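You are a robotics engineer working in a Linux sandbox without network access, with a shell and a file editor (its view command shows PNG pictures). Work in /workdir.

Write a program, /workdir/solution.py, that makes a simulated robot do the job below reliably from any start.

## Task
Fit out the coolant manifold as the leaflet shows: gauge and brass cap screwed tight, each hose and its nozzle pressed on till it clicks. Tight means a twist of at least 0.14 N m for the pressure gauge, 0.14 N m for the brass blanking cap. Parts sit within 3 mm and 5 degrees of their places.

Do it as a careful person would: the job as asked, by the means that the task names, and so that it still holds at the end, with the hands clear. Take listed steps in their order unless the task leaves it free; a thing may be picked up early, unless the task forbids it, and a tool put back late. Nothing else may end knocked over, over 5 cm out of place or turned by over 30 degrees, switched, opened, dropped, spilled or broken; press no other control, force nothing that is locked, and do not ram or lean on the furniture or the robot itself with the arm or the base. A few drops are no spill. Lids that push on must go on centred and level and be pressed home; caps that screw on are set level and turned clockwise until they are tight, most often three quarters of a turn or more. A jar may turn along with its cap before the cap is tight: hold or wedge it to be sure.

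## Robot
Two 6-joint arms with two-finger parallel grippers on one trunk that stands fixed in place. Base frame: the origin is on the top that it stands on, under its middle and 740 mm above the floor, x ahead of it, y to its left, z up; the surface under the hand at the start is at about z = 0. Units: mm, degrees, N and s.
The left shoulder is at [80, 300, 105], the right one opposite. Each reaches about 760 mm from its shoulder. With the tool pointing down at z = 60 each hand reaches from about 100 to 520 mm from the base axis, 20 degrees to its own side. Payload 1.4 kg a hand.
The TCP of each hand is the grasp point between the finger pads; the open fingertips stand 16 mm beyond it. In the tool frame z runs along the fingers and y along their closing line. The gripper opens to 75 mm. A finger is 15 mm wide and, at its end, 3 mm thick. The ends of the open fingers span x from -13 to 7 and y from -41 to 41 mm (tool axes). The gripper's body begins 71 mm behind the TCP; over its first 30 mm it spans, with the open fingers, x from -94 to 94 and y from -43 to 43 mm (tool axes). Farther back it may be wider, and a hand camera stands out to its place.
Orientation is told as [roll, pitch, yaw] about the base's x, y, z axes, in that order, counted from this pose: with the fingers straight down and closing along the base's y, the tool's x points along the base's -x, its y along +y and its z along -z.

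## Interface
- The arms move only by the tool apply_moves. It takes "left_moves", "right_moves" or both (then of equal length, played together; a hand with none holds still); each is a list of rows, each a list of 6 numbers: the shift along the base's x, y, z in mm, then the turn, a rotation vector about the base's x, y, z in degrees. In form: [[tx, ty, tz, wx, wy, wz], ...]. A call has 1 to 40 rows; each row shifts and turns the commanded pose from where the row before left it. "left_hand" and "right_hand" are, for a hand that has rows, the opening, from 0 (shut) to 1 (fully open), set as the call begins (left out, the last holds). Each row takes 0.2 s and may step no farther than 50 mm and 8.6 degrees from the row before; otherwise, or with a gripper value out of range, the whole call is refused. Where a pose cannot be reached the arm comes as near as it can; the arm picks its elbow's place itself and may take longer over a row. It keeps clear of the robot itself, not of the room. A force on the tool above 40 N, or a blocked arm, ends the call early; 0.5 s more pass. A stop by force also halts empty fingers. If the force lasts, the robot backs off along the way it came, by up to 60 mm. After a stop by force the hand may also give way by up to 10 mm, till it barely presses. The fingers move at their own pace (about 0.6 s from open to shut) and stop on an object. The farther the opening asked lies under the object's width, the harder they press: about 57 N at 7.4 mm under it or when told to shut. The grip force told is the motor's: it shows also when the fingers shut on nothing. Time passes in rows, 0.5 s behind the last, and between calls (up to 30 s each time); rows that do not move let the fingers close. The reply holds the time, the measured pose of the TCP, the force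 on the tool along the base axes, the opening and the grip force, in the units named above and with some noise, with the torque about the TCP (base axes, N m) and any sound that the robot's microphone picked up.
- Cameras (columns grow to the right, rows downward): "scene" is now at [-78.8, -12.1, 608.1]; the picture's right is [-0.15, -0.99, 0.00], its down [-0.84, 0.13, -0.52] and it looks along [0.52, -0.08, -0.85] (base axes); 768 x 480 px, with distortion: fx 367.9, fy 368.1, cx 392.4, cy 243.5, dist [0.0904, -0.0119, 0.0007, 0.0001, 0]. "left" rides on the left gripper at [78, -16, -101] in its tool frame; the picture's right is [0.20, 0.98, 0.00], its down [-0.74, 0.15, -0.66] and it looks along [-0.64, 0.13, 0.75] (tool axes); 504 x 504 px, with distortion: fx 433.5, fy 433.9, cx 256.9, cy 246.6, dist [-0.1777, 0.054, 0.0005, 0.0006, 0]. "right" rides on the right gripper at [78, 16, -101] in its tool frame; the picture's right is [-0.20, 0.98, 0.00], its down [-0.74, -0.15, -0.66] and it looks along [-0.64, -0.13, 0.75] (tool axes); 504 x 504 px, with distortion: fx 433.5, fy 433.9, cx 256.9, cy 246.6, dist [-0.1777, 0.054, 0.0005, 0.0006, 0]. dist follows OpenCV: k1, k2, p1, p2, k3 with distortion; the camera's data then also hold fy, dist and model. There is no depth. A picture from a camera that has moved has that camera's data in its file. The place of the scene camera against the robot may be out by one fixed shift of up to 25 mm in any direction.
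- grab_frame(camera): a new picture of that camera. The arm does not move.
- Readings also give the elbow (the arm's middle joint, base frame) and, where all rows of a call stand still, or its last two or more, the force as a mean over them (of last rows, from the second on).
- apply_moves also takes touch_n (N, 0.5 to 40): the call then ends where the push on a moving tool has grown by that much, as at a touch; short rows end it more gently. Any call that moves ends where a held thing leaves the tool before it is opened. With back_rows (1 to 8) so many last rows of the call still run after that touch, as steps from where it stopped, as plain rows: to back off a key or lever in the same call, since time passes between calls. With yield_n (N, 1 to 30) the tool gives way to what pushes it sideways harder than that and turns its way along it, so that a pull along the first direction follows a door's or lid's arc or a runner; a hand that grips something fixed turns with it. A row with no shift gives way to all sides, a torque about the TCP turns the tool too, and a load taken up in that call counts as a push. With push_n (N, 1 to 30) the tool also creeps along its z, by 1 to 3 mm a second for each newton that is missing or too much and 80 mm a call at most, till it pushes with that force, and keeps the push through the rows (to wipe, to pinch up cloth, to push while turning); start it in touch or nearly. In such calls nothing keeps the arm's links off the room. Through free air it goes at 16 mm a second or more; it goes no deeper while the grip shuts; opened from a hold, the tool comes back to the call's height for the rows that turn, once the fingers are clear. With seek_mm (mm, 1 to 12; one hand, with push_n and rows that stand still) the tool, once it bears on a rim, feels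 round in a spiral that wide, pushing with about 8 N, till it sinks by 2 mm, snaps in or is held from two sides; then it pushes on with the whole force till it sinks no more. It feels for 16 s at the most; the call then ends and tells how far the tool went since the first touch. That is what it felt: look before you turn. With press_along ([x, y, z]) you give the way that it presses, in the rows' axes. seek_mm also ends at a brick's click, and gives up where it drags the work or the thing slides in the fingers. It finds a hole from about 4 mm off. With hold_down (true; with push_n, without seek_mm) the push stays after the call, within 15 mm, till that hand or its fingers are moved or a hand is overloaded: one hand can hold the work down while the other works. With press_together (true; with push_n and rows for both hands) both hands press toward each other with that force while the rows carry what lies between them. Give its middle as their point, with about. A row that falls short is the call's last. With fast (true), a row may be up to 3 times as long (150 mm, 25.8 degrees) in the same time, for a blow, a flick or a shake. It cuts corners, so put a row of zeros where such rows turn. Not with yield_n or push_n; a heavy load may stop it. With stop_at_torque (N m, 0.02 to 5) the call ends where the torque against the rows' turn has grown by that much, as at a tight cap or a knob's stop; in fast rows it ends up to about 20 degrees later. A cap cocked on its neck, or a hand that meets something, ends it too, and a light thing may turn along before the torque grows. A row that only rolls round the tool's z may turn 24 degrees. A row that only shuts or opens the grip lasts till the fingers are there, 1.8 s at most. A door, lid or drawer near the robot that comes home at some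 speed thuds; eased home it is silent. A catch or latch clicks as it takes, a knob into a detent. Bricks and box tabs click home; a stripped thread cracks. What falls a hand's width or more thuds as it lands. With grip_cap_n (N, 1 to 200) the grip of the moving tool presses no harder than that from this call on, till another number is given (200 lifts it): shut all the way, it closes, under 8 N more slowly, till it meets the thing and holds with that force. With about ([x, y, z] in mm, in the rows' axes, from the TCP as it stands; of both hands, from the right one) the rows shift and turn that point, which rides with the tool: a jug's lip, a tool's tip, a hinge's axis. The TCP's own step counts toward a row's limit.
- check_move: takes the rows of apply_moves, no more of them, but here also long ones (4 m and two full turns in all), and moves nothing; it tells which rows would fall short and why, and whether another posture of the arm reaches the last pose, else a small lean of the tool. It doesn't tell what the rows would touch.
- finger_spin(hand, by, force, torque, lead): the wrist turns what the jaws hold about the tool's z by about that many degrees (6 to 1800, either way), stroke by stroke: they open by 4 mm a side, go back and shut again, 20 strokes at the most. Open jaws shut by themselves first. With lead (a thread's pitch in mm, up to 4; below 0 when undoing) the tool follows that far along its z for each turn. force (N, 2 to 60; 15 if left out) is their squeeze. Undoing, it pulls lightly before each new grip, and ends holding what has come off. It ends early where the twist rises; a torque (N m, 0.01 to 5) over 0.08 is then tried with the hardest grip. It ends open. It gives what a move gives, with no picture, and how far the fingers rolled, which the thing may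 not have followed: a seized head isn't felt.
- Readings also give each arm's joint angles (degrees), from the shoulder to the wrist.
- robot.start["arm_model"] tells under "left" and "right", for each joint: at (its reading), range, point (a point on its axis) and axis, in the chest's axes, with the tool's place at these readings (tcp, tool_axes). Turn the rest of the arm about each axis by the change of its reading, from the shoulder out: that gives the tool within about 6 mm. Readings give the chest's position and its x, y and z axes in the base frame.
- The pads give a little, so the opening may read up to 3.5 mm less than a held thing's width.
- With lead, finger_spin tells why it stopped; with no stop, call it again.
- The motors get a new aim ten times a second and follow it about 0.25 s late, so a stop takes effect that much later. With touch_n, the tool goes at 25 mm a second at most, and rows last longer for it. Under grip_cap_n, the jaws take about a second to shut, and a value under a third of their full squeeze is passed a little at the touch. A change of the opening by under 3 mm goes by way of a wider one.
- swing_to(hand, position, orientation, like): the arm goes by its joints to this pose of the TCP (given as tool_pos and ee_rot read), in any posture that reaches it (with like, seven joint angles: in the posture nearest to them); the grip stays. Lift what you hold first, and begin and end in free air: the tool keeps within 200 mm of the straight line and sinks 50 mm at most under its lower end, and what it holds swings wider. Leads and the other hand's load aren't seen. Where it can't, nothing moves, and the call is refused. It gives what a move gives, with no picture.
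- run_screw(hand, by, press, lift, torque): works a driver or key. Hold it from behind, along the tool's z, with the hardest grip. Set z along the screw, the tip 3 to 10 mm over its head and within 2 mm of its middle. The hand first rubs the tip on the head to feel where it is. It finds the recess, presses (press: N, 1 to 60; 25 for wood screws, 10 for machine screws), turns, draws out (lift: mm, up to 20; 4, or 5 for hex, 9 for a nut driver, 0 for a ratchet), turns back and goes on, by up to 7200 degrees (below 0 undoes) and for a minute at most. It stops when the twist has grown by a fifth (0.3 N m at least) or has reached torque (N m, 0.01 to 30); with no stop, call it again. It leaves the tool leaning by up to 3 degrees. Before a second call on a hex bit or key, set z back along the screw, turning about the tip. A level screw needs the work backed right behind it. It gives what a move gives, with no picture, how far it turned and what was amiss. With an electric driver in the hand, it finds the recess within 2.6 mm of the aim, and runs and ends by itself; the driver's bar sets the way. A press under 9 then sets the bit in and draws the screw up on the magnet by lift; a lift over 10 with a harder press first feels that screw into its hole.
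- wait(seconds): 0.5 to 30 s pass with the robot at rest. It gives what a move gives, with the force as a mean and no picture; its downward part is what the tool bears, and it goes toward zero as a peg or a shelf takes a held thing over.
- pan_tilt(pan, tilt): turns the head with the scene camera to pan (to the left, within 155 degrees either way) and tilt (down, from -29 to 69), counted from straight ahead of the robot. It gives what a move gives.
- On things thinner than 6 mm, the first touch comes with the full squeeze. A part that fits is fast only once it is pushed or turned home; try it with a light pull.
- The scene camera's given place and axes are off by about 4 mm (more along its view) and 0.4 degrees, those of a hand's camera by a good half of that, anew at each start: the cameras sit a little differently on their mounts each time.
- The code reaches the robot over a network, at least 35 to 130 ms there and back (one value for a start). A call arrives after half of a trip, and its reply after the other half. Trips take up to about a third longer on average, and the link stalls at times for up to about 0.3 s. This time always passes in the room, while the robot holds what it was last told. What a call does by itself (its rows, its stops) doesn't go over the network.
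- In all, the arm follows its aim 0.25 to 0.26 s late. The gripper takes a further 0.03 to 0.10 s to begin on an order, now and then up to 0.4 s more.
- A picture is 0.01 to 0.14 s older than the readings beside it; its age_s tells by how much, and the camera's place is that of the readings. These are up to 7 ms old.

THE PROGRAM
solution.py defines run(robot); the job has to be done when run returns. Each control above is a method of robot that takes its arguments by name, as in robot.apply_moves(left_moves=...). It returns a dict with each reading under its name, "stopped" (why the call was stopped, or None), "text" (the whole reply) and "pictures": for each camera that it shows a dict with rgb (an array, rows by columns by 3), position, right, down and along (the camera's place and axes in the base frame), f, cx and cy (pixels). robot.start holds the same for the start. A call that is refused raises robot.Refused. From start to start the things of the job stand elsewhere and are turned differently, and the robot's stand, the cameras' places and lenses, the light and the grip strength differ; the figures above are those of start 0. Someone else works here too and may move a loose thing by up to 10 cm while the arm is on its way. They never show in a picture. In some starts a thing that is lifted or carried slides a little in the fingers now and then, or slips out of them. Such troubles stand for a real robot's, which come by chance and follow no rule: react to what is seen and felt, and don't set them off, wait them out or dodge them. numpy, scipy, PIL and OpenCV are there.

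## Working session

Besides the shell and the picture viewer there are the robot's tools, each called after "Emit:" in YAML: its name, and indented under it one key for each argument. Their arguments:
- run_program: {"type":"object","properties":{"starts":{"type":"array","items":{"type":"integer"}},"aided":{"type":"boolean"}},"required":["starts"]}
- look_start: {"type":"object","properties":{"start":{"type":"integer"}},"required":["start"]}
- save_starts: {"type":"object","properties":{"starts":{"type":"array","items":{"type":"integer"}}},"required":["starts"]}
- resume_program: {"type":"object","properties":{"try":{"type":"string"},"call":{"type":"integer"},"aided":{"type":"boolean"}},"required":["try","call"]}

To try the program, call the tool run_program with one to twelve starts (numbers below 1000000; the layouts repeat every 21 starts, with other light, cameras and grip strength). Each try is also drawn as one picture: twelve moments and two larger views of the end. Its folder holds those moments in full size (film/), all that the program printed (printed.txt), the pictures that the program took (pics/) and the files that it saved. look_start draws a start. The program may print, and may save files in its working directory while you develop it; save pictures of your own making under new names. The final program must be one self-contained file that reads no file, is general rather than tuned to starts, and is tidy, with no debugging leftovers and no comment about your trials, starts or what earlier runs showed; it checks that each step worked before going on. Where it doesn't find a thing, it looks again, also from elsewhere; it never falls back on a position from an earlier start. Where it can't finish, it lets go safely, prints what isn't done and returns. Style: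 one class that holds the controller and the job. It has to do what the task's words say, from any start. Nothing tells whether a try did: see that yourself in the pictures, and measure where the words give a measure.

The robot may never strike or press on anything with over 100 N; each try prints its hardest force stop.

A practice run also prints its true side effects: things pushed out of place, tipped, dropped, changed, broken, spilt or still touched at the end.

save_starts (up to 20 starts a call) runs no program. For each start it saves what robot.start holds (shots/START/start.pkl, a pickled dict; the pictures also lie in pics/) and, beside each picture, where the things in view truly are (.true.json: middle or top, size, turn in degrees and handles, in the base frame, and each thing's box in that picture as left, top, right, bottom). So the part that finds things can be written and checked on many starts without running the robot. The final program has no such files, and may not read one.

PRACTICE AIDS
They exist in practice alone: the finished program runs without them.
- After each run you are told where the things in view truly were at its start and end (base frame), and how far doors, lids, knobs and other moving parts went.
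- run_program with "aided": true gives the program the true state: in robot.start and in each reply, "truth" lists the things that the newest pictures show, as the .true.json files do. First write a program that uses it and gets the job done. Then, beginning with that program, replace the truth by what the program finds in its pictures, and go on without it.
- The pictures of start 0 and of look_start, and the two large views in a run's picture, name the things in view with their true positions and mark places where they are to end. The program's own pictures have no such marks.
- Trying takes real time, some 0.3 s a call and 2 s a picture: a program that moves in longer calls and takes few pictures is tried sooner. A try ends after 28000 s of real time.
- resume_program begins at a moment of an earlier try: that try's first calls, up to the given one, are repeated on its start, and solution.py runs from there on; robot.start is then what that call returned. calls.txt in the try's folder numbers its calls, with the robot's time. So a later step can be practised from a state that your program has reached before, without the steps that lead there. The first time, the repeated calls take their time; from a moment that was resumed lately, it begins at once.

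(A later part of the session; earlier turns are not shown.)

View /workdir/tmp/a.png

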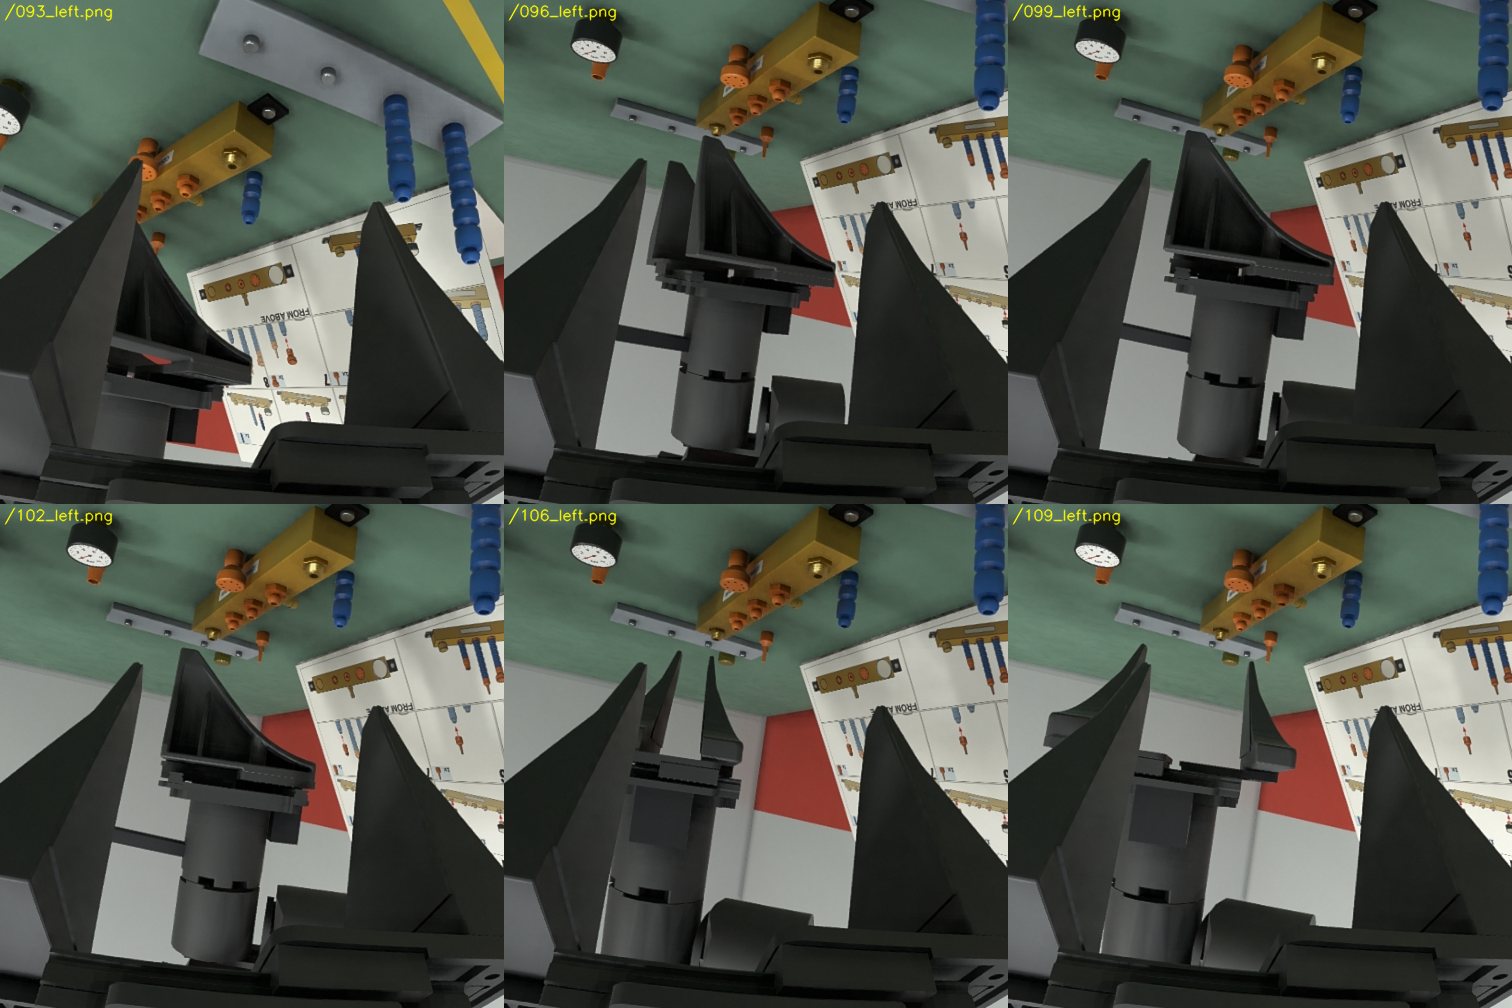

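```bash
cd /workdir; ls; ls dev dev/src runs; wc -l dev/src/*.py dev/exp.py; cat dev/src/a_head.py dev/src/b_geom.py
```

```text
dev
pics
runs
shots
solution.py
start0
tmp
dev:
__pycache__
ba0.py
build.sh
cam.py
col.py
drv.py
exp.py
kin.py
man0.py
mont.py
sol.py
src
t1.py
t2.py
t3.py
t4.py
t5.py
vis.py

dev/src:
a_head.py
b_geom.py
c_things.py
d_vision.py

runs:
002_start20
003_start0
004_start0
004_start14
004_start17
004_start18
005_start0
   15 dev/src/a_head.py
  193 dev/src/b_geom.py
   30 dev/src/c_things.py
  238 dev/src/d_vision.py
   69 dev/exp.py
  545 total
"""Fits out the coolant manifold: gauge, blanking cap, three hoses and their nozzles.

All places are kept in the manifold's frame (mm, degrees): origin on the bench under its middle,
x towards its back, y towards the gauge end, z up. The joint readings are too coarse for the fits,
so every hand picture that shows the manifold also refines a calibration of that arm.
"""
from types import SimpleNamespace as Bag

import cv2
import numpy as np
from scipy import ndimage
from scipy.spatial.transform import Rotation

X, Y, Z = np.eye(3)


# ---------------------------------------------------------------- geometry

def length(v):
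    return np.linalg.norm(v, axis=-1)


def unit(v):
    return v / np.maximum(length(v)[..., None], 1e-9)


def turn(vector):
    """Rotation matrices of rotation vectors in degrees."""
    return Rotation.from_rotvec(vector, degrees=True).as_matrix()


def turn_of(matrix):
    return Rotation.from_matrix(matrix).as_rotvec(degrees=True)


def angle_between(a, b):
    return np.degrees(np.arccos(np.clip((unit(a) * unit(b)).sum(-1), -1, 1)))


def swing(a, b):
    """The smallest rotation that takes the direction a to b."""
    axis = np.cross(a, b)
    return turn(unit(axis if length(axis) > 1e-9 else np.cross(a, [0.6, 0.8, 0])) * angle_between(a, b))


def frame(rotation=np.eye(3), position=np.zeros(3)):
    """4 x 4 poses of rotations and positions, which are broadcast together."""
    pose = np.zeros(np.broadcast_shapes(np.shape(rotation)[:-2], np.shape(position)[:-1]) + (4, 4))
    pose[..., :3, :3], pose[..., :3, 3], pose[..., 3, 3] = rotation, position, 1
    return pose


def inverse(pose):
    return np.linalg.inv(pose)


def carry(pose, points):
    return np.asarray(points, float) @ np.swapaxes(pose[..., :3, :3], -1, -2) + pose[..., None, :3, 3]


def shifted(pose, shift):
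    return frame(pose[..., :3, :3], pose[..., :3, 3] + shift)


def nudged(pose, step):
    """The pose shifted by step[:3] and turned about its own origin by step[3:]."""
    return frame(turn(step[..., 3:]) @ pose[..., :3, :3], pose[..., :3, 3] + step[..., :3])


def step_between(start, end):
    spin = turn_of(end[..., :3, :3] @ np.swapaxes(start[..., :3, :3], -1, -2))
    return np.concatenate([end[..., :3, 3] - start[..., :3, 3], spin], -1)


def circle(count):
    angle = np.arange(count) * 2 * np.pi / count
    return np.c_[np.cos(angle), np.sin(angle), np.zeros(count)]


def ramp(value, zero, one):
    return np.clip((value - zero) / (one - zero), 0, 1)


# ---------------------------------------------------------------- kinematics

JOINTS = [0, 1, 3, 4, 5, 6]
STRETCHED = np.array([0., 0, 90, 0, 90, 0])
STRETCHED_AXES = np.array([Z, Y, Y, Y, Z, X])
STRETCHED_TOOL = np.array([-Z, Y, X]).T
TOOL_DOWN = np.diag([-1., 1, -1])

# An arm's calibration: shift of its foot, joint offsets, sag of the pitch joints, camera mount.
FOOT, OFFSETS, SAG, MOUNT = slice(0, 3), slice(3, 9), slice(9, 12), slice(12, 18)
CALIBRATION_MEAN = np.zeros(18)
CALIBRATION_SPREAD = np.r_[15, 15, 1.5, 1.2, 1.5, 2, 3, 2, 3, .5, .5, .5, 2, 2, 2, .25, .25, .25]
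PICTURE_SPREAD = np.r_[.4, .4, .4, .15, .15, .15]


def read_pose(reply, side):
    rotation = Rotation.from_euler("xyz", reply[side + "_ee_rot"], degrees=True).as_matrix()
    return frame(rotation @ TOOL_DOWN, reply[side + "_tool_pos"])


def read_camera(picture):
    u, _, v = np.linalg.svd(np.array([picture["right"], picture["down"], picture["along"]], float).T)
    return frame(u @ v, picture["position"])


def make_arm(start, side):
    """Link lengths and limits from the robot's own model, with angles counted from the stretched pose."""
    model = start["arm_model"][side]
    at, limits, axes = (np.array(model[key], float)[JOINTS] for key in ("at", "range", "axis"))
    points = np.vstack([np.array(model["point"])[JOINTS], model["tcp"]]) + start["chest position"]
    for i in range(6):
        rotation = turn(unit(axes[i]) * (STRETCHED[i] - at[i]))
        points[i + 1:] = (points[i + 1:] - points[i]) @ rotation.T + points[i]
        axes[i + 1:] = axes[i + 1:] @ rotation.T
    sign = np.sign((axes * STRETCHED_AXES).sum(1))
    links = np.diff(points[:4, 0] + 1j * points[:4, 2])
    return Bag(side=side, root=frame(position=points[0]), links=np.r_[links, points[4, 0] - points[3, 0]],
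               hand=(points[6] - [points[4, 0], *points[5, 1:]]) @ STRETCHED_TOOL,
               limits=np.sort((limits.T - STRETCHED) * sign, axis=0),
               mount=inverse(read_pose(start, side)) @ read_camera(start["pictures"][side]),
               calibration=CALIBRATION_MEAN.copy(), doubt=np.diag(CALIBRATION_SPREAD ** 2), sights=[])


def link_ends(arm, joints):
    """Shoulder, elbow, wrist and swivel in the arm's upright plane, as reach + i * height."""
    pitch = np.cumsum(joints[..., :4] * [0, 1, 1, 1], -1)
    return np.cumsum(arm.links * np.exp(-1j * np.radians(pitch)), -1)


def forward(arm, joints):
    """The tool's poses and the link ends, in the frame of the arm's root."""
    ends, heading = link_ends(arm, joints), np.radians(joints[..., :1])
    points = np.stack([ends.real * np.cos(heading), ends.real * np.sin(heading), ends.imag], -1)
    rotation = (turn(joints[..., :1] * Z) @ turn(joints[..., 1:4].sum(-1, keepdims=True) * Y)
                @ turn(joints[..., 4:5] * Z) @ turn(joints[..., 5:] * X) @ STRETCHED_TOOL)
    return frame(rotation, points[..., 3, :] + rotation @ arm.hand), points


def backward(arm, pose):
    """Joint angles, elbow up, for poses in the root's frame; nan where they are out of reach."""
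    swivel = pose[..., :3, 3] - pose[..., :3, :3] @ arm.hand
    heading = np.degrees(np.arctan2(swivel[..., 1], swivel[..., 0]))
    wrist = turn(-heading[..., None] * Z) @ pose[..., :3, :3] @ STRETCHED_TOOL.T
    pitch = np.arctan2(-wrist[..., 2, 0], wrist[..., 0, 0])
    pitch = np.where(pitch < -np.pi / 2, pitch + 2 * np.pi, pitch)
    shoulder, upper, fore, last = arm.links
    span = length(swivel[..., :2]) + 1j * swivel[..., 2] - shoulder - last * np.exp(-1j * pitch)
    cosine = (abs(span) ** 2 - abs(upper) ** 2 - abs(fore) ** 2) / (2 * abs(upper) * abs(fore))
    elbow = np.arccos(np.where(abs(cosine) < 1, cosine, np.nan)) + np.angle(fore / upper)
    lean = np.angle((upper + fore * np.exp(-1j * elbow)) * np.conj(span))
    return np.degrees(np.stack([np.radians(heading), lean, elbow, pitch - lean - elbow,
                                np.arcsin(np.clip(wrist[..., 1, 0], -1, 1)),
                                np.arctan2(-wrist[..., 1, 2], wrist[..., 1, 1])], -1))


def joint_error(arm, joints, calibration):
    """True less read joint angles: fixed offsets, and a sag that grows with each joint's lever."""
    reach = link_ends(arm, joints).real
    lever = (reach[..., 3:] - reach[..., :3]) / 300 - [1, 1, 0]
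    error = np.zeros_like(joints) + calibration[OFFSETS]
    error[..., 1:4] += calibration[SAG] * lever
    return error


def true_tool(arm, read_joints, calibration):
    tool = forward(arm, read_joints + joint_error(arm, read_joints, calibration))[0]
    return shifted(arm.stand @ tool, calibration[FOOT])


def true_mount(arm, calibration):
    return nudged(arm.mount, calibration[MOUNT])


def joints_for(arm, pose):
    """The joint readings at which the tool truly has these poses."""
    joints = backward(arm, inverse(arm.stand) @ shifted(pose, -arm.calibration[FOOT]))
    return joints - joint_error(arm, joints - arm.calibration[OFFSETS], arm.calibration)


def joint_room(arm, joints):
    """Degrees to the nearest limit, the stretched elbow included; negative where out of reach."""
    room = np.minimum(joints - arm.limits[0], arm.limits[1] - joints).min(-1)
    straight = np.degrees(np.angle(arm.links[2] / arm.links[1]))
    return np.nan_to_num(np.minimum(room, joints[..., 2] - straight - 20), nan=-90)


def camera_slopes(arm, read_joints, calibration):
    """The hand camera's poses, and how they change with each value of the calibration."""
    poses = [true_tool(arm, read_joints, tried) @ true_mount(arm, tried)
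             for tried in calibration + .01 * np.eye(19, 18, -1)]
    return poses[0], np.stack([step_between(poses[0], pose) / .01 for pose in poses[1:]], -1)


def calibrate(arm, rounds):
    """Robust least squares over all sights of the manifold."""
    joints, seen, trust = (np.array(column) for column in zip(*arm.sights))
    for i in range(rounds):
        poses, slopes = camera_slopes(arm, joints, arm.calibration)
        miss = step_between(poses, seen)
        badness = np.einsum("ni,nij,nj->n", miss, trust, miss)
        weighted = slopes.transpose(0, 2, 1) @ trust / (1 + badness * (i > 0) / 30)[:, None, None]
        arm.doubt = np.linalg.inv((weighted @ slopes).sum(0) + np.diag(CALIBRATION_SPREAD ** -2))
        pull = (CALIBRATION_MEAN - arm.calibration) / CALIBRATION_SPREAD ** 2
        arm.calibration = arm.calibration + arm.doubt @ (np.einsum("nij,nj->i", weighted, miss) + pull)
```

```bash
cd /workdir; cat dev/src/c_things.py dev/src/d_vision.py
```

```text
# ---------------------------------------------------------------- the things

def hose_profile(joints):
    top = 23 + 14 * joints
    ribs = [point for z in range(0, 14 * joints, 14) for point in ((8.5, z + 10), (7, z + 13), (8.4, z + 14))]
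    return [(8.4, 0), *ribs, (8.5, top - 11), (5, top - 9), (6, top - 6.5), (5.8, top - 3.5), (3.6, top)]


def make_part(name, colour, profile, seat):
    """A turned part: its outline as (radius, height) from the foot up, and its foot's place when fitted."""
    profile = np.array(profile, float)
    return Bag(name=name, colour=colour, profile=profile, radius=profile[:, 0].max(), height=profile[-1, 1],
               seat=np.array([0, *seat], float))


GAUGE = make_part("pressure gauge", "white", [(12, 0), (12, 14), (20, 14.1), (20, 34)], (100, 34))
CAP = make_part("brass blanking cap", "brass", [(12.4, 0), (13, .8), (13, 15.2), (12.2, 16)], (-100, 34))
LONG_HOSE = make_part("long hose", "blue", hose_profile(6), (0, 37))
MEDIUM_HOSE = make_part("medium hose", "blue", hose_profile(4), (42, 37))
SHORT_HOSE = make_part("short hose", "blue", hose_profile(2), (-42, 37))
NEEDLE = make_part("needle nozzle", "orange", [(8.5, 0), (8.5, 14), (3, 19), (1.8, 40)], (0, 135))
SHOWER = make_part("shower nozzle", "orange", [(8.5, 0), (8.5, 15), (13, 24), (13, 32)], (42, 107))
WIDE = make_part("wide nozzle", "orange", [(8.5, 0), (8.5, 14), (6.3, 22), (6.3, 28)], (-42, 79))
PARTS = [GAUGE, CAP, LONG_HOSE, MEDIUM_HOSE, SHORT_HOSE, NEEDLE, SHOWER, WIDE]
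DIAL_RADIUS = 18.4
MANIFOLD = np.array([19.83, 121.7, 30.])
SPIGOTS = np.array([[0, y, 45.] for y in (-42, 0, 42)])
NIPPLES = np.array([[0, y, 41.45] for y in (-100, 100)])


# ---------------------------------------------------------------- pictures

def make_view(picture, pose):
    """The picture, balanced on the green of the bench, with a soft map for each colour of the job."""
    rgb = picture["rgb"].astype(np.float32)
    some = rgb[::4, ::4].reshape(-1, 3) + 4
    red, blue = np.log(some[:, 0] / some[:, 1]), np.log(some[:, 2] / some[:, 1])
    bench = (abs(red + .275) < .225) & (abs(blue + .185) < .215) & (red + blue < -.2) & (some[:, 1] > 45)
    if bench.sum() > 300:
        cast = np.exp([-.21 - np.median(red[bench]), 0, -.16 - np.median(blue[bench])])
        rgb *= (cast * 110 / np.median(some[bench, 1])).astype(np.float32)
    soft = cv2.GaussianBlur(rgb, (0, 0), .6) + 5
    red, blue, light = np.log(soft[..., 0] / soft[..., 1]), np.log(soft[..., 2] / soft[..., 1]), np.log(soft.mean(2))
    maps = dict(bench=ramp(red, -.03, -.12) * ramp(red, -.6, -.45) * ramp(blue, .02, -.06) * ramp(blue, -.5, -.35),
                blue=ramp(blue, .2, .4) * ramp(red, -.25, -.45),
                orange=ramp(red, .38, .52) * ramp(blue, -.25, -.45),
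                brass=ramp(blue, -.4, -.65) * ramp(red, .52, .38) * ramp(red, -.15, -.05),
                white=ramp(light, 4.5, 4.9) * ramp(abs(blue), .45, .25) * ramp(abs(red), .2, .12),
                dark=5.5 - light, light=light - 3)
    return Bag(rgb=rgb, maps=maps, pose=pose, dist=np.array(picture["dist"], float), hidden=np.zeros_like(light),
               lens=np.array([[picture["f"], 0, picture["cx"]], [0, picture["fy"], picture["cy"]], [0, 0, 1]]))


def to_pixels(view, points):
    """Pixels of points given in the camera's frame."""
    x, y = np.moveaxis(points[..., :2] / np.maximum(points[..., 2:], 1), -1, 0)
    k1, k2, p1, p2, k3 = view.dist
    r2 = np.minimum(x * x + y * y, 3)
    gain = 1 + r2 * (k1 + r2 * (k2 + r2 * k3))
    bent = np.stack([x * gain + 2 * p1 * x * y + p2 * (r2 + 2 * x * x),
                     y * gain + p1 * (r2 + 2 * y * y) + 2 * p2 * x * y], -1)
    return np.clip(bent * view.lens.diagonal()[:2] + view.lens[:2, 2], -5000, 5000)


def project(view, points):
    return to_pixels(view, (points - view.pose[:3, 3]) @ view.pose[:3, :3])


def at_height(view, pixels, height):
    """Where the rays through these pixels meet a level plane."""
    flat = cv2.undistortPoints(np.array(pixels, float).reshape(-1, 1, 2), view.lens, view.dist)[:, 0]
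    rays = np.c_[flat, np.ones(len(flat))] @ view.pose[:3, :3].T
    return view.pose[:3, 3] + rays * (height - view.pose[2, 3]) / np.minimum(rays[:, 2:], -1e-3)


def sample(image, pixels, outside=0):
    grid = pixels.astype(np.float32).reshape(-1, pixels.shape[-2], 2)
    if not grid.size:
        return np.zeros(pixels.shape[:-1] + image.shape[2:], np.float32)
    values = cv2.remap(image, grid, None, cv2.INTER_LINEAR, borderMode=cv2.BORDER_CONSTANT, borderValue=outside)
    return values.reshape(pixels.shape[:-1] + image.shape[2:])


# ---------------------------------------------------------------- edge models
# An edge group is (map inside, map outside or None, least contrast, rows of point + tangent + outward).

def line_edge(a, b, outward, count):
    a, b = np.array(a, float), np.array(b, float)
    points = a + (b - a) * (np.arange(count)[:, None] + .5) / count
    return np.c_[points, np.tile(unit(b - a), (count, 1)), np.tile(outward, (count, 1))]


def ring_edge(centre, radius, count):
    outward = circle(count)
    return np.c_[centre + radius * outward, np.cross(Z, outward), outward]


def prism_outline(corners, bottom, top, eye, counts):
    edges = []
    for a, b, count in zip(corners, np.roll(corners, -1, 0), counts):
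        outward = unit(np.cross(b - a, Z))
        near = (eye - a) @ outward > 0
        height = Z * (bottom if near else top)
        edges.append(line_edge(a + height, b + height, outward + (-Z if near else Z), count))
    return np.vstack(edges)


def manifold_edges(eye):
    wide, long, high = MANIFOLD
    body = np.array([[-wide, -long, 0], [wide, -long, 0], [wide, long, 0], [-wide, long, 0]])
    nuts = [prism_outline(10.16 * circle(6) + spigot * Y, high, 36.85, eye, [3] * 6) for spigot in SPIGOTS]
    bores = [ring_edge(spigot, 2.78, 12) for spigot in SPIGOTS] + [ring_edge(nipple, 3.32, 12) for nipple in NIPPLES]
    groups = [("brass", "bench", .5, prism_outline(body, 1.25, high, eye, [8, 50, 8, 50])),
              ("orange", None, .5, np.vstack(nuts)), ("dark", None, .25, np.vstack(bores))]
    if eye[0] < -60:
        label = np.array([[-wide, y, z] for y, z in ((-42.1, 8.8), (42.1, 8.8), (42.1, 21), (-42.1, 21))])
        sides = zip(label, np.roll(label, -1, 0), (-Z, Y, Z, -Y), (20, 3, 20, 3))
        groups.append(("white", "brass", .3, np.vstack([line_edge(*side) for side in sides])))
    return groups


def behind_part(part, eye, points):
    """Which points the eye cannot see for the part; all in the part's frame."""
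    rays = unit(points - eye)
    nearest = ((Z * part.height / 2 - eye) * rays).sum(1)
    reach = np.hypot(part.height / 2, part.radius)
    distance = nearest[:, None] + np.linspace(-reach, reach, 60)
    probes = eye + rays[:, None] * distance[..., None]
    inside = length(probes[..., :2]) < np.interp(probes[..., 2], part.profile[:, 1], part.profile[:, 0], 0, 0)
    return inside, distance < length(points - eye)[:, None]


def part_outline(part, eye):
    """The outline of a turned part as seen from the eye, in the part's frame."""
    profile = np.vstack([[0, 0], part.profile, [0, part.height]])
    along = np.diff(profile, axis=0)
    normals = unit(along[:, ::-1] * [1, -1])
    radial, bearing, rows = circle(40), np.arctan2(eye[1], eye[0]), []
    facing = normals[:, :1] * (radial @ eye - profile[:-1, :1]) + normals[:, 1:] * (eye[2] - profile[:-1, 1:]) > 0
    for i, (radius, height) in enumerate(part.profile):
        outward = radial[facing[i] != facing[i + 1]]
        points = radius * outward + height * Z
        tangent = np.cross(Z, outward)
        normal = unit(np.cross(tangent, points - eye))
        mean = normals[i] + normals[i + 1]
        normal *= np.sign((normal * (mean[0] * outward + mean[1] * Z)).sum(1))[:, None]
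        rows.append(np.c_[points, tangent, normal])
    for (radius, height), step, normal in zip(profile, along, normals):
        cosine = (radius - normal[1] * (eye[2] - height) / max(normal[0], 1e-6)) / max(length(eye[:2]), 1e-6)
        for angle in bearing + np.arccos(cosine) * np.array([1, -1]) if abs(cosine) < 1 else ():
            outward = np.array([np.cos(angle), np.sin(angle), 0])
            foot = radius * outward + height * Z
            rows.append(line_edge(foot, foot + step[0] * outward + step[1] * Z, normal[0] * outward + normal[1] * Z,
                                  int(length(step) / 2 + 1)))
    rows = np.vstack(rows)
    return rows[~behind_part(part, eye, rows[:, :3] + .3 * rows[:, 6:])[0].any(1)]


def part_edges(part, eye):
    if part is GAUGE:
        return [("light", None, .4, ring_edge(Z * part.height, DIAL_RADIUS, 60))]
    return [(part.colour, None, .45, part_outline(part, eye))]


def find_edges(view, pixels, normals, inside, outside, reach):
    """Along each normal: the offset of the strongest step out of the inside colour, and its contrast."""
    offsets = np.arange(-reach - 3, reach + 3.01, .5)
    lines = pixels[:, None] + normals[:, None] * offsets[:, None]

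    def before_and_after(name):
        means = ndimage.uniform_filter1d(sample(view.maps[name], lines), 5, axis=1)
        return means[:, 2:-10], means[:, 10:-2]

    contrast = np.subtract(*before_and_after(inside))
    if outside:
        contrast = np.minimum(contrast, before_and_after(outside)[1])
    best = np.argmax(contrast * (1 - .3 * (offsets[6:-6] / reach) ** 2), 1)
    offset, steps = offsets[6 + best], np.arange(-2.5, 2.51, .5)
    for _ in range(2):
        colours = sample(view.rgb, pixels[:, None] + normals[:, None] * (offset[:, None] + steps)[..., None])
        colours -= colours[:, -2:].mean(1, keepdims=True)
        step = colours[:, :2].mean(1, keepdims=True)
        share = np.clip((colours * step).sum(2) / ((step * step).sum(2) + 1e-3), 0, 1)
        slope = np.diff(share, axis=1).clip(max=0) ** 2 + 1e-9
        offset = offset + np.clip(slope @ (steps[1:] - .25) / slope.sum(1), -1, 1)
    return offset, contrast[np.arange(len(best)), best]


def match_edges(view, groups, in_camera, reach):
    """Model points with the pixel and normal of the edge found for each, and how many were in sight."""
    matches, in_sight = [np.zeros((0, 7))], 0
    for inside, outside, least, rows in groups:
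        pixels, ahead, out = (to_pixels(view, carry(in_camera, rows[:, :3] + .1 * way))
                              for way in (0, rows[:, 3:6], rows[:, 6:]))
        normals = unit(ahead - pixels)[:, ::-1] * [1, -1]
        normals *= np.where(((out - pixels) * normals).sum(1) < 0, -1, 1)[:, None]
        clear = sample(view.hidden, pixels[:, None] + 4 * circle(4)[:, :2], 1).max(1, initial=0) < .5
        if clear.any():
            offset, contrast = find_edges(view, pixels[clear], normals[clear], inside, outside, reach)
            found = pixels[clear] + normals[clear] * offset[:, None]
            matches.append(np.c_[rows[clear, :3], found, normals[clear]][contrast > least])
            in_sight += clear.sum()
    return np.vstack(matches), in_sight


def fit_edges(view, edges, in_camera, pose, weight, reaches, start=None):
    """Moves a pose, held to its first value by weight, till the model's edges lie on the picture's.

    in_camera(pose) places the model in the camera's frame; edges(eye) gives its edge groups.
    """
    prior, pose = pose, pose if start is None else start
    nudges = .01 * np.eye(7, 6, -1)
    for reach in reaches:
        placed = in_camera(pose)
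        matches, in_sight = match_edges(view, edges(inverse(placed)[:3, 3]), placed, reach)
        for _ in range(3):
            pixels = to_pixels(view, carry(in_camera(nudged(pose, nudges)), matches[:, :3]))
            miss = ((pixels - matches[:, 3:5]) * matches[:, 5:]).sum(-1)
            slopes = (miss[1:] - miss[0]) / .01
            weighted = slopes / (1 + (miss[0] * 4 / reach) ** 2) / max(reach / 2, 1) ** 2
            pull = weighted @ miss[0] + weight @ step_between(prior, pose)
            pose = nudged(pose, -np.linalg.solve(weighted @ slopes.T + weight, pull))
    good = int((abs(miss[0]) < 1).sum())
    return Bag(pose=pose, weight=weighted @ slopes.T, good=good, share=good / max(in_sight, 1), matches=matches)


def loosened(weight, spread):
    """The weight of a measurement that has this much more scatter."""
    return weight @ np.linalg.inv(np.eye(6) + np.diag(np.square(spread)) @ weight)


def aim_at_manifold(view, span):
    """The camera's pose, turned by up to span pixels so that the manifold's colours fall into place."""
    along = np.arange(-115, 116, 10.)
    clues = [([[x, y, z] for y in along for x, z in ((-14, 30), (14, 30), (-19, 5))], "brass", 1),
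             ([[x, spigot[1] + y, 37] for spigot in SPIGOTS for x in (-5, 0, 5) for y in (-5, 0, 5)], "orange", 2),
             ([[x, y, z] for y in along for x, z in ((27, 30), (-27, 0))], "brass", -1),
             ([[x, y, 30] for x in (-10, 0, 10) for y in (-130, 130)], "brass", -2)]
    steps = np.linspace(-span, span, 41)
    shifts = np.stack(np.meshgrid(steps, steps), -1).reshape(-1, 1, 2)
    tried = []
    for roll in np.linspace(-1, 1, 5) * span / 16:
        pose = view.pose @ frame(turn(roll * Z))
        scores = sum(gain * sample(view.maps[name], to_pixels(view, carry(inverse(pose), points)) + shifts).sum(1)
                     for points, name, gain in clues)
        right, down = np.degrees(shifts[scores.argmax(), 0] / view.lens[0, 0])
        tried.append((scores.max(), pose @ frame(turn([down, -right, 0]))))
    return max(tried, key=lambda entry: entry[0])[1]


def find_manifold(view):
    """The manifold's pose in a scene picture: three orange spigots in a row on a brass bar; or None."""
    labels, count = ndimage.label(view.maps["orange"] > .5)
    if count < 3:
        return None
    spots = at_height(view, np.array(ndimage.center_of_mass(labels > 0, labels, range(1, count + 1)))[:, ::-1], 38)
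    best, best_share = None, .45
    for i, j in np.argwhere(abs(length(spots[:, None] - spots) - 84) < 10):
        middle, along = (spots[i] + spots[j]) / 2 * [1, 1, 0], unit(spots[i] - spots[j])
        pose = frame(np.c_[np.cross(along, Z), along, Z], middle)
        if length(spots - middle - 38 * Z).min() < 8 and carry(inverse(pose), [view.pose[:3, 3]])[0, 0] < 0:
            top = carry(pose, [[x, y, 30] for x in (-14, 14) for y in range(-115, 116, 10)])
            share = sample(view.maps["brass"], project(view, top)).mean()
            if share > best_share:
                best, best_share = pose, share
    return best
```

```bash
cd /workdir; cat dev/exp.py solution.py dev/build.sh dev/mont.py
```

```text
import pickle,sys,time,os
from sol import *
np.set_printoptions(precision=1,suppress=True,linewidth=200)
def ori(yaw,tilt,spin=0): return turn(yaw*Z)@turn(-tilt*Y)@turn(spin*Z)@TOOL_DOWN
def P(p,yaw=0,tilt=0,spin=0): return frame(ori(yaw,tilt,spin),np.array(p,float))
class Exp:
    def __init__(s,robot,state=None):
        s.r=robot; s.last=robot.start; s.n=0; s.f=open('log.txt','w'); s.views={}; s.truth={}
        if state:
            s.arms,s.M,s.side,s.mem=pickle.load(open(state,'rb')); s.arm=s.arms[s.side]; return
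        p=robot.start['pictures']['scene']; s.M=find_manifold(make_view(p,read_camera(p))); s.mem={}
        s.arms={a:make_arm(robot.start,a) for a in('left','right')}
        for a in s.arms.values(): a.stand=inverse(s.M)@a.root
        s.side='right' if s.M[1,3]<0 else 'left'; s.arm=s.arms[s.side]; s.note(robot.start)
    def state(s,name): pickle.dump((s.arms,s.M,s.side,s.mem),open(name,'wb')); s.log('STATE',name,'call',s.n)
    def log(s,*a): print(*a,file=s.f,flush=True)
    def note(s,r):
        for t in r.get('truth',[]): s.truth[t['name']]=t
    def call(s,name,quiet=False,**k):
        r=getattr(s.r,name)(**k); s.n+=1; s.note(r)
        if 'right_tool_pos' in r:
            s.last=r; a=s.arm.side; T=s.tool()
            extra=[l for l in r['text'].split('\n') if not l.startswith(('left_','right_','chest','time_s','head')) and 'joints allow' not in l]
            if not quiet: s.log(s.n,name,r['time_s'],'p',T[:3,3],'r',turn_of(T[:3,:3]@TOOL_DOWN),'F',r[a+'_contact_force'],'M',r[a+'_moment'],'o',r[a+'_opening'],r[a+'_gripper_force'],r['stopped'] or '',extra or '')
        return r
    def q(s): return backward(s.arm,inverse(s.arm.root)@read_pose(s.last,s.arm.side))
    def tool(s): return true_tool(s.arm,s.q(),s.arm.calibration)
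    def rows(s,rows,hand=None,**k):
        k[s.arm.side+'_moves']=np.array(rows,float).tolist()
        if hand is not None: k[s.arm.side+'_hand']=hand/75
        return s.call('apply_moves',**k)
    def go(s,T,step=40,still=0,joint=False,**k):
        a=s.arm; q=joints_for(a,T); assert joint_room(a,q)>0,q
        A=read_pose(s.last,a.side); d=step_between(A,a.root@forward(a,q)[0])
        n=int(max(length(d[:3])/step,length(d[3:])/7))+1
        if joint:
            n=int(n*1.5)+2; Ts=a.root@forward(a,np.linspace(s.q(),q,n+1))[0]; rows=list(step_between(Ts[:-1],Ts[1:]))
        else: rows=[d/n]*n
        r=s.rows(rows+[np.zeros(6)]*still,**k); 
        if not k.get('quiet'): s.log('     miss',step_between(T,s.tool()))
        return r
    def settle(s,T,tol=.5,n=6):
        for i in range(n):
            if length(step_between(T,s.tool())[:3])<tol: break
            s.go(T,quiet=True)
        s.log('   settled',i,step_between(T,s.tool()))
    def look(s,name=None,cal=True,arm=None):
        arm=arm or s.arm; p=s.call('grab_frame',camera=arm.side)['pictures'][arm.side]
        q=backward(arm,inverse(arm.root)@read_camera(p)@inverse(arm.mount))
        pose,J=camera_slopes(arm,q,arm.calibration); v=make_view(p,pose)
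        if cal:
            C=J@arm.doubt@J.T+np.diag(PICTURE_SPREAD**2); span=min(100,8*np.sqrt(C[:3,:3].trace()/4+C[3:,3:].trace()*4))
            f=fit_edges(v,manifold_edges,inverse,pose,np.linalg.inv(C),(12,8,5,3,2,2) if span>15 else (5,3,2,2),aim_at_manifold(v,span) if span>15 else None)
            s.log(s.n,'  look',round(span),f.good,round(f.share,2),step_between(pose,f.pose))
            if f.good>60:
                arm.sights.append((q,f.pose,loosened(f.weight*2,PICTURE_SPREAD))); calibrate(arm,3); v.pose=f.pose
        v.tool=v.pose@inverse(true_mount(arm,arm.calibration))
        s.views[name or s.n]=dict(p=p,pose=v.pose,tool=v.tool,other={a.side:true_tool(a,backward(a,inverse(a.root)@read_pose(s.last,a.side)),a.calibration) for a in s.arms.values()},opening=s.last[s.side+'_opening'],truth=dict(s.truth),n=s.n)
        return v
    def calib(s):
        for T in (P([-70,0,150],8,8),P([-20,50,110],40,-3),P([-20,-50,110],-30,0,-30),P([-110,0,110],10,28),P([-20,0,90],10,-8)):
            s.go(T,joint=True,quiet=True); s.look()
        s.log(s.arm.calibration)
    def where(s,name):
        t=s.truth[name]; c=carry(inverse(s.M),[t['centre']])[0]+s.arm.calibration[FOOT]; c[2]=t['foot_top_z'][0]; return c
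    def fit(s,v,part,pose,spread=(3,3,1,1,1,1),reaches=(12,8,5,3,2,2)):
        f=fit_edges(v,lambda e:part_edges(part,e),lambda T:inverse(v.pose)@T,pose,np.diag(np.array(spread,float)**-2),reaches)
        s.log('     fit',part.name,f.good,round(f.share,2),f.pose[:3,3],np.degrees(f.pose[:2,2])); return f.pose
    def save(s): pickle.dump(s.views,open('views.pkl','wb'))
import sys; sys.path.insert(0,'/workdir/dev')
from exp import *
def run(robot):
    e=Exp(robot); e.calib(); e.state('s1.pkl')
    T=P([-60,0,100],0,20); e.go(T)
    for i in range(3): e.call('wait',seconds=.5)
    for i in range(5): e.go(T)
    e.log('small steps')
    for d in (X,Y,Z):
        for sg in (1,-1):
            for i in range(6): e.rows([np.r_[sg*d,0,0,0]],quiet=True); e.log(sg*d,step_between(T,e.tool()))
    e.log('targets')
    rng=np.random.default_rng(0)
    for k in range(4):
        T=P(np.array([-60,0,100])+rng.uniform(-8,8,3),0,20*(k%2))
        for i in range(5): e.go(T,quiet=True); e.log(k,i,step_between(T,e.tool()))
    e.go(P([-70,60,130],0,0),joint=True)
    R=e.arm; e.arm=e.arms['left']; e.arm.calibration[FOOT]=R.calibration[FOOT]
    e.go(P([-80,330,230],-60,40),joint=True);
    e.go(P([-100,250,190],-60,25),joint=True); e.look()
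    e.go(P([-90,230,170],-55,25),joint=True); e.look()
    e.go(P([-100,240,190],-70,45),joint=True); e.look('h0')
    Lf=e.arm; e.arm=R
    for i,(T,o) in enumerate(((P([-70,60,130],20,0),75),(P([-70,60,130],20,0),20),(P([-70,60,130],110,0),20),(P([-70,60,130],110,0),75),(P([-70,60,130],-70,0),75),(P([-70,60,130],-70,0),0))):
        e.go(T,joint=True,hand=o,still=4); e.look(f'own{i}'); e.look(f'h{i+1}',arm=Lf)
    e.save()
cd /workdir; cat dev/src/[a-z]_*.py > dev/sol.py
import cv2, numpy as np, sys
def mont(files, cols, out, scale=1.0, labels=None):
    ims=[cv2.imread(f) if isinstance(f,str) else f for f in files]
    ims=[cv2.resize(i,None,fx=scale,fy=scale,interpolation=cv2.INTER_CUBIC if scale>1 else cv2.INTER_AREA) for i in ims]
    h=max(i.shape[0] for i in ims); w=max(i.shape[1] for i in ims)
    rows=(len(ims)+cols-1)//cols
    M=np.zeros((rows*h,cols*w,3),np.uint8)
    for k,i in enumerate(ims):
        if labels: 
            i=i.copy(); cv2.putText(i,str(labels[k]),(4,16),cv2.FONT_HERSHEY_SIMPLEX,0.5,(0,255,255),1,cv2.LINE_AA)
        M[k//cols*h:k//cols*h+i.shape[0],k%cols*w:k%cols*w+i.shape[1]]=i
    cv2.imwrite(out,M)
```

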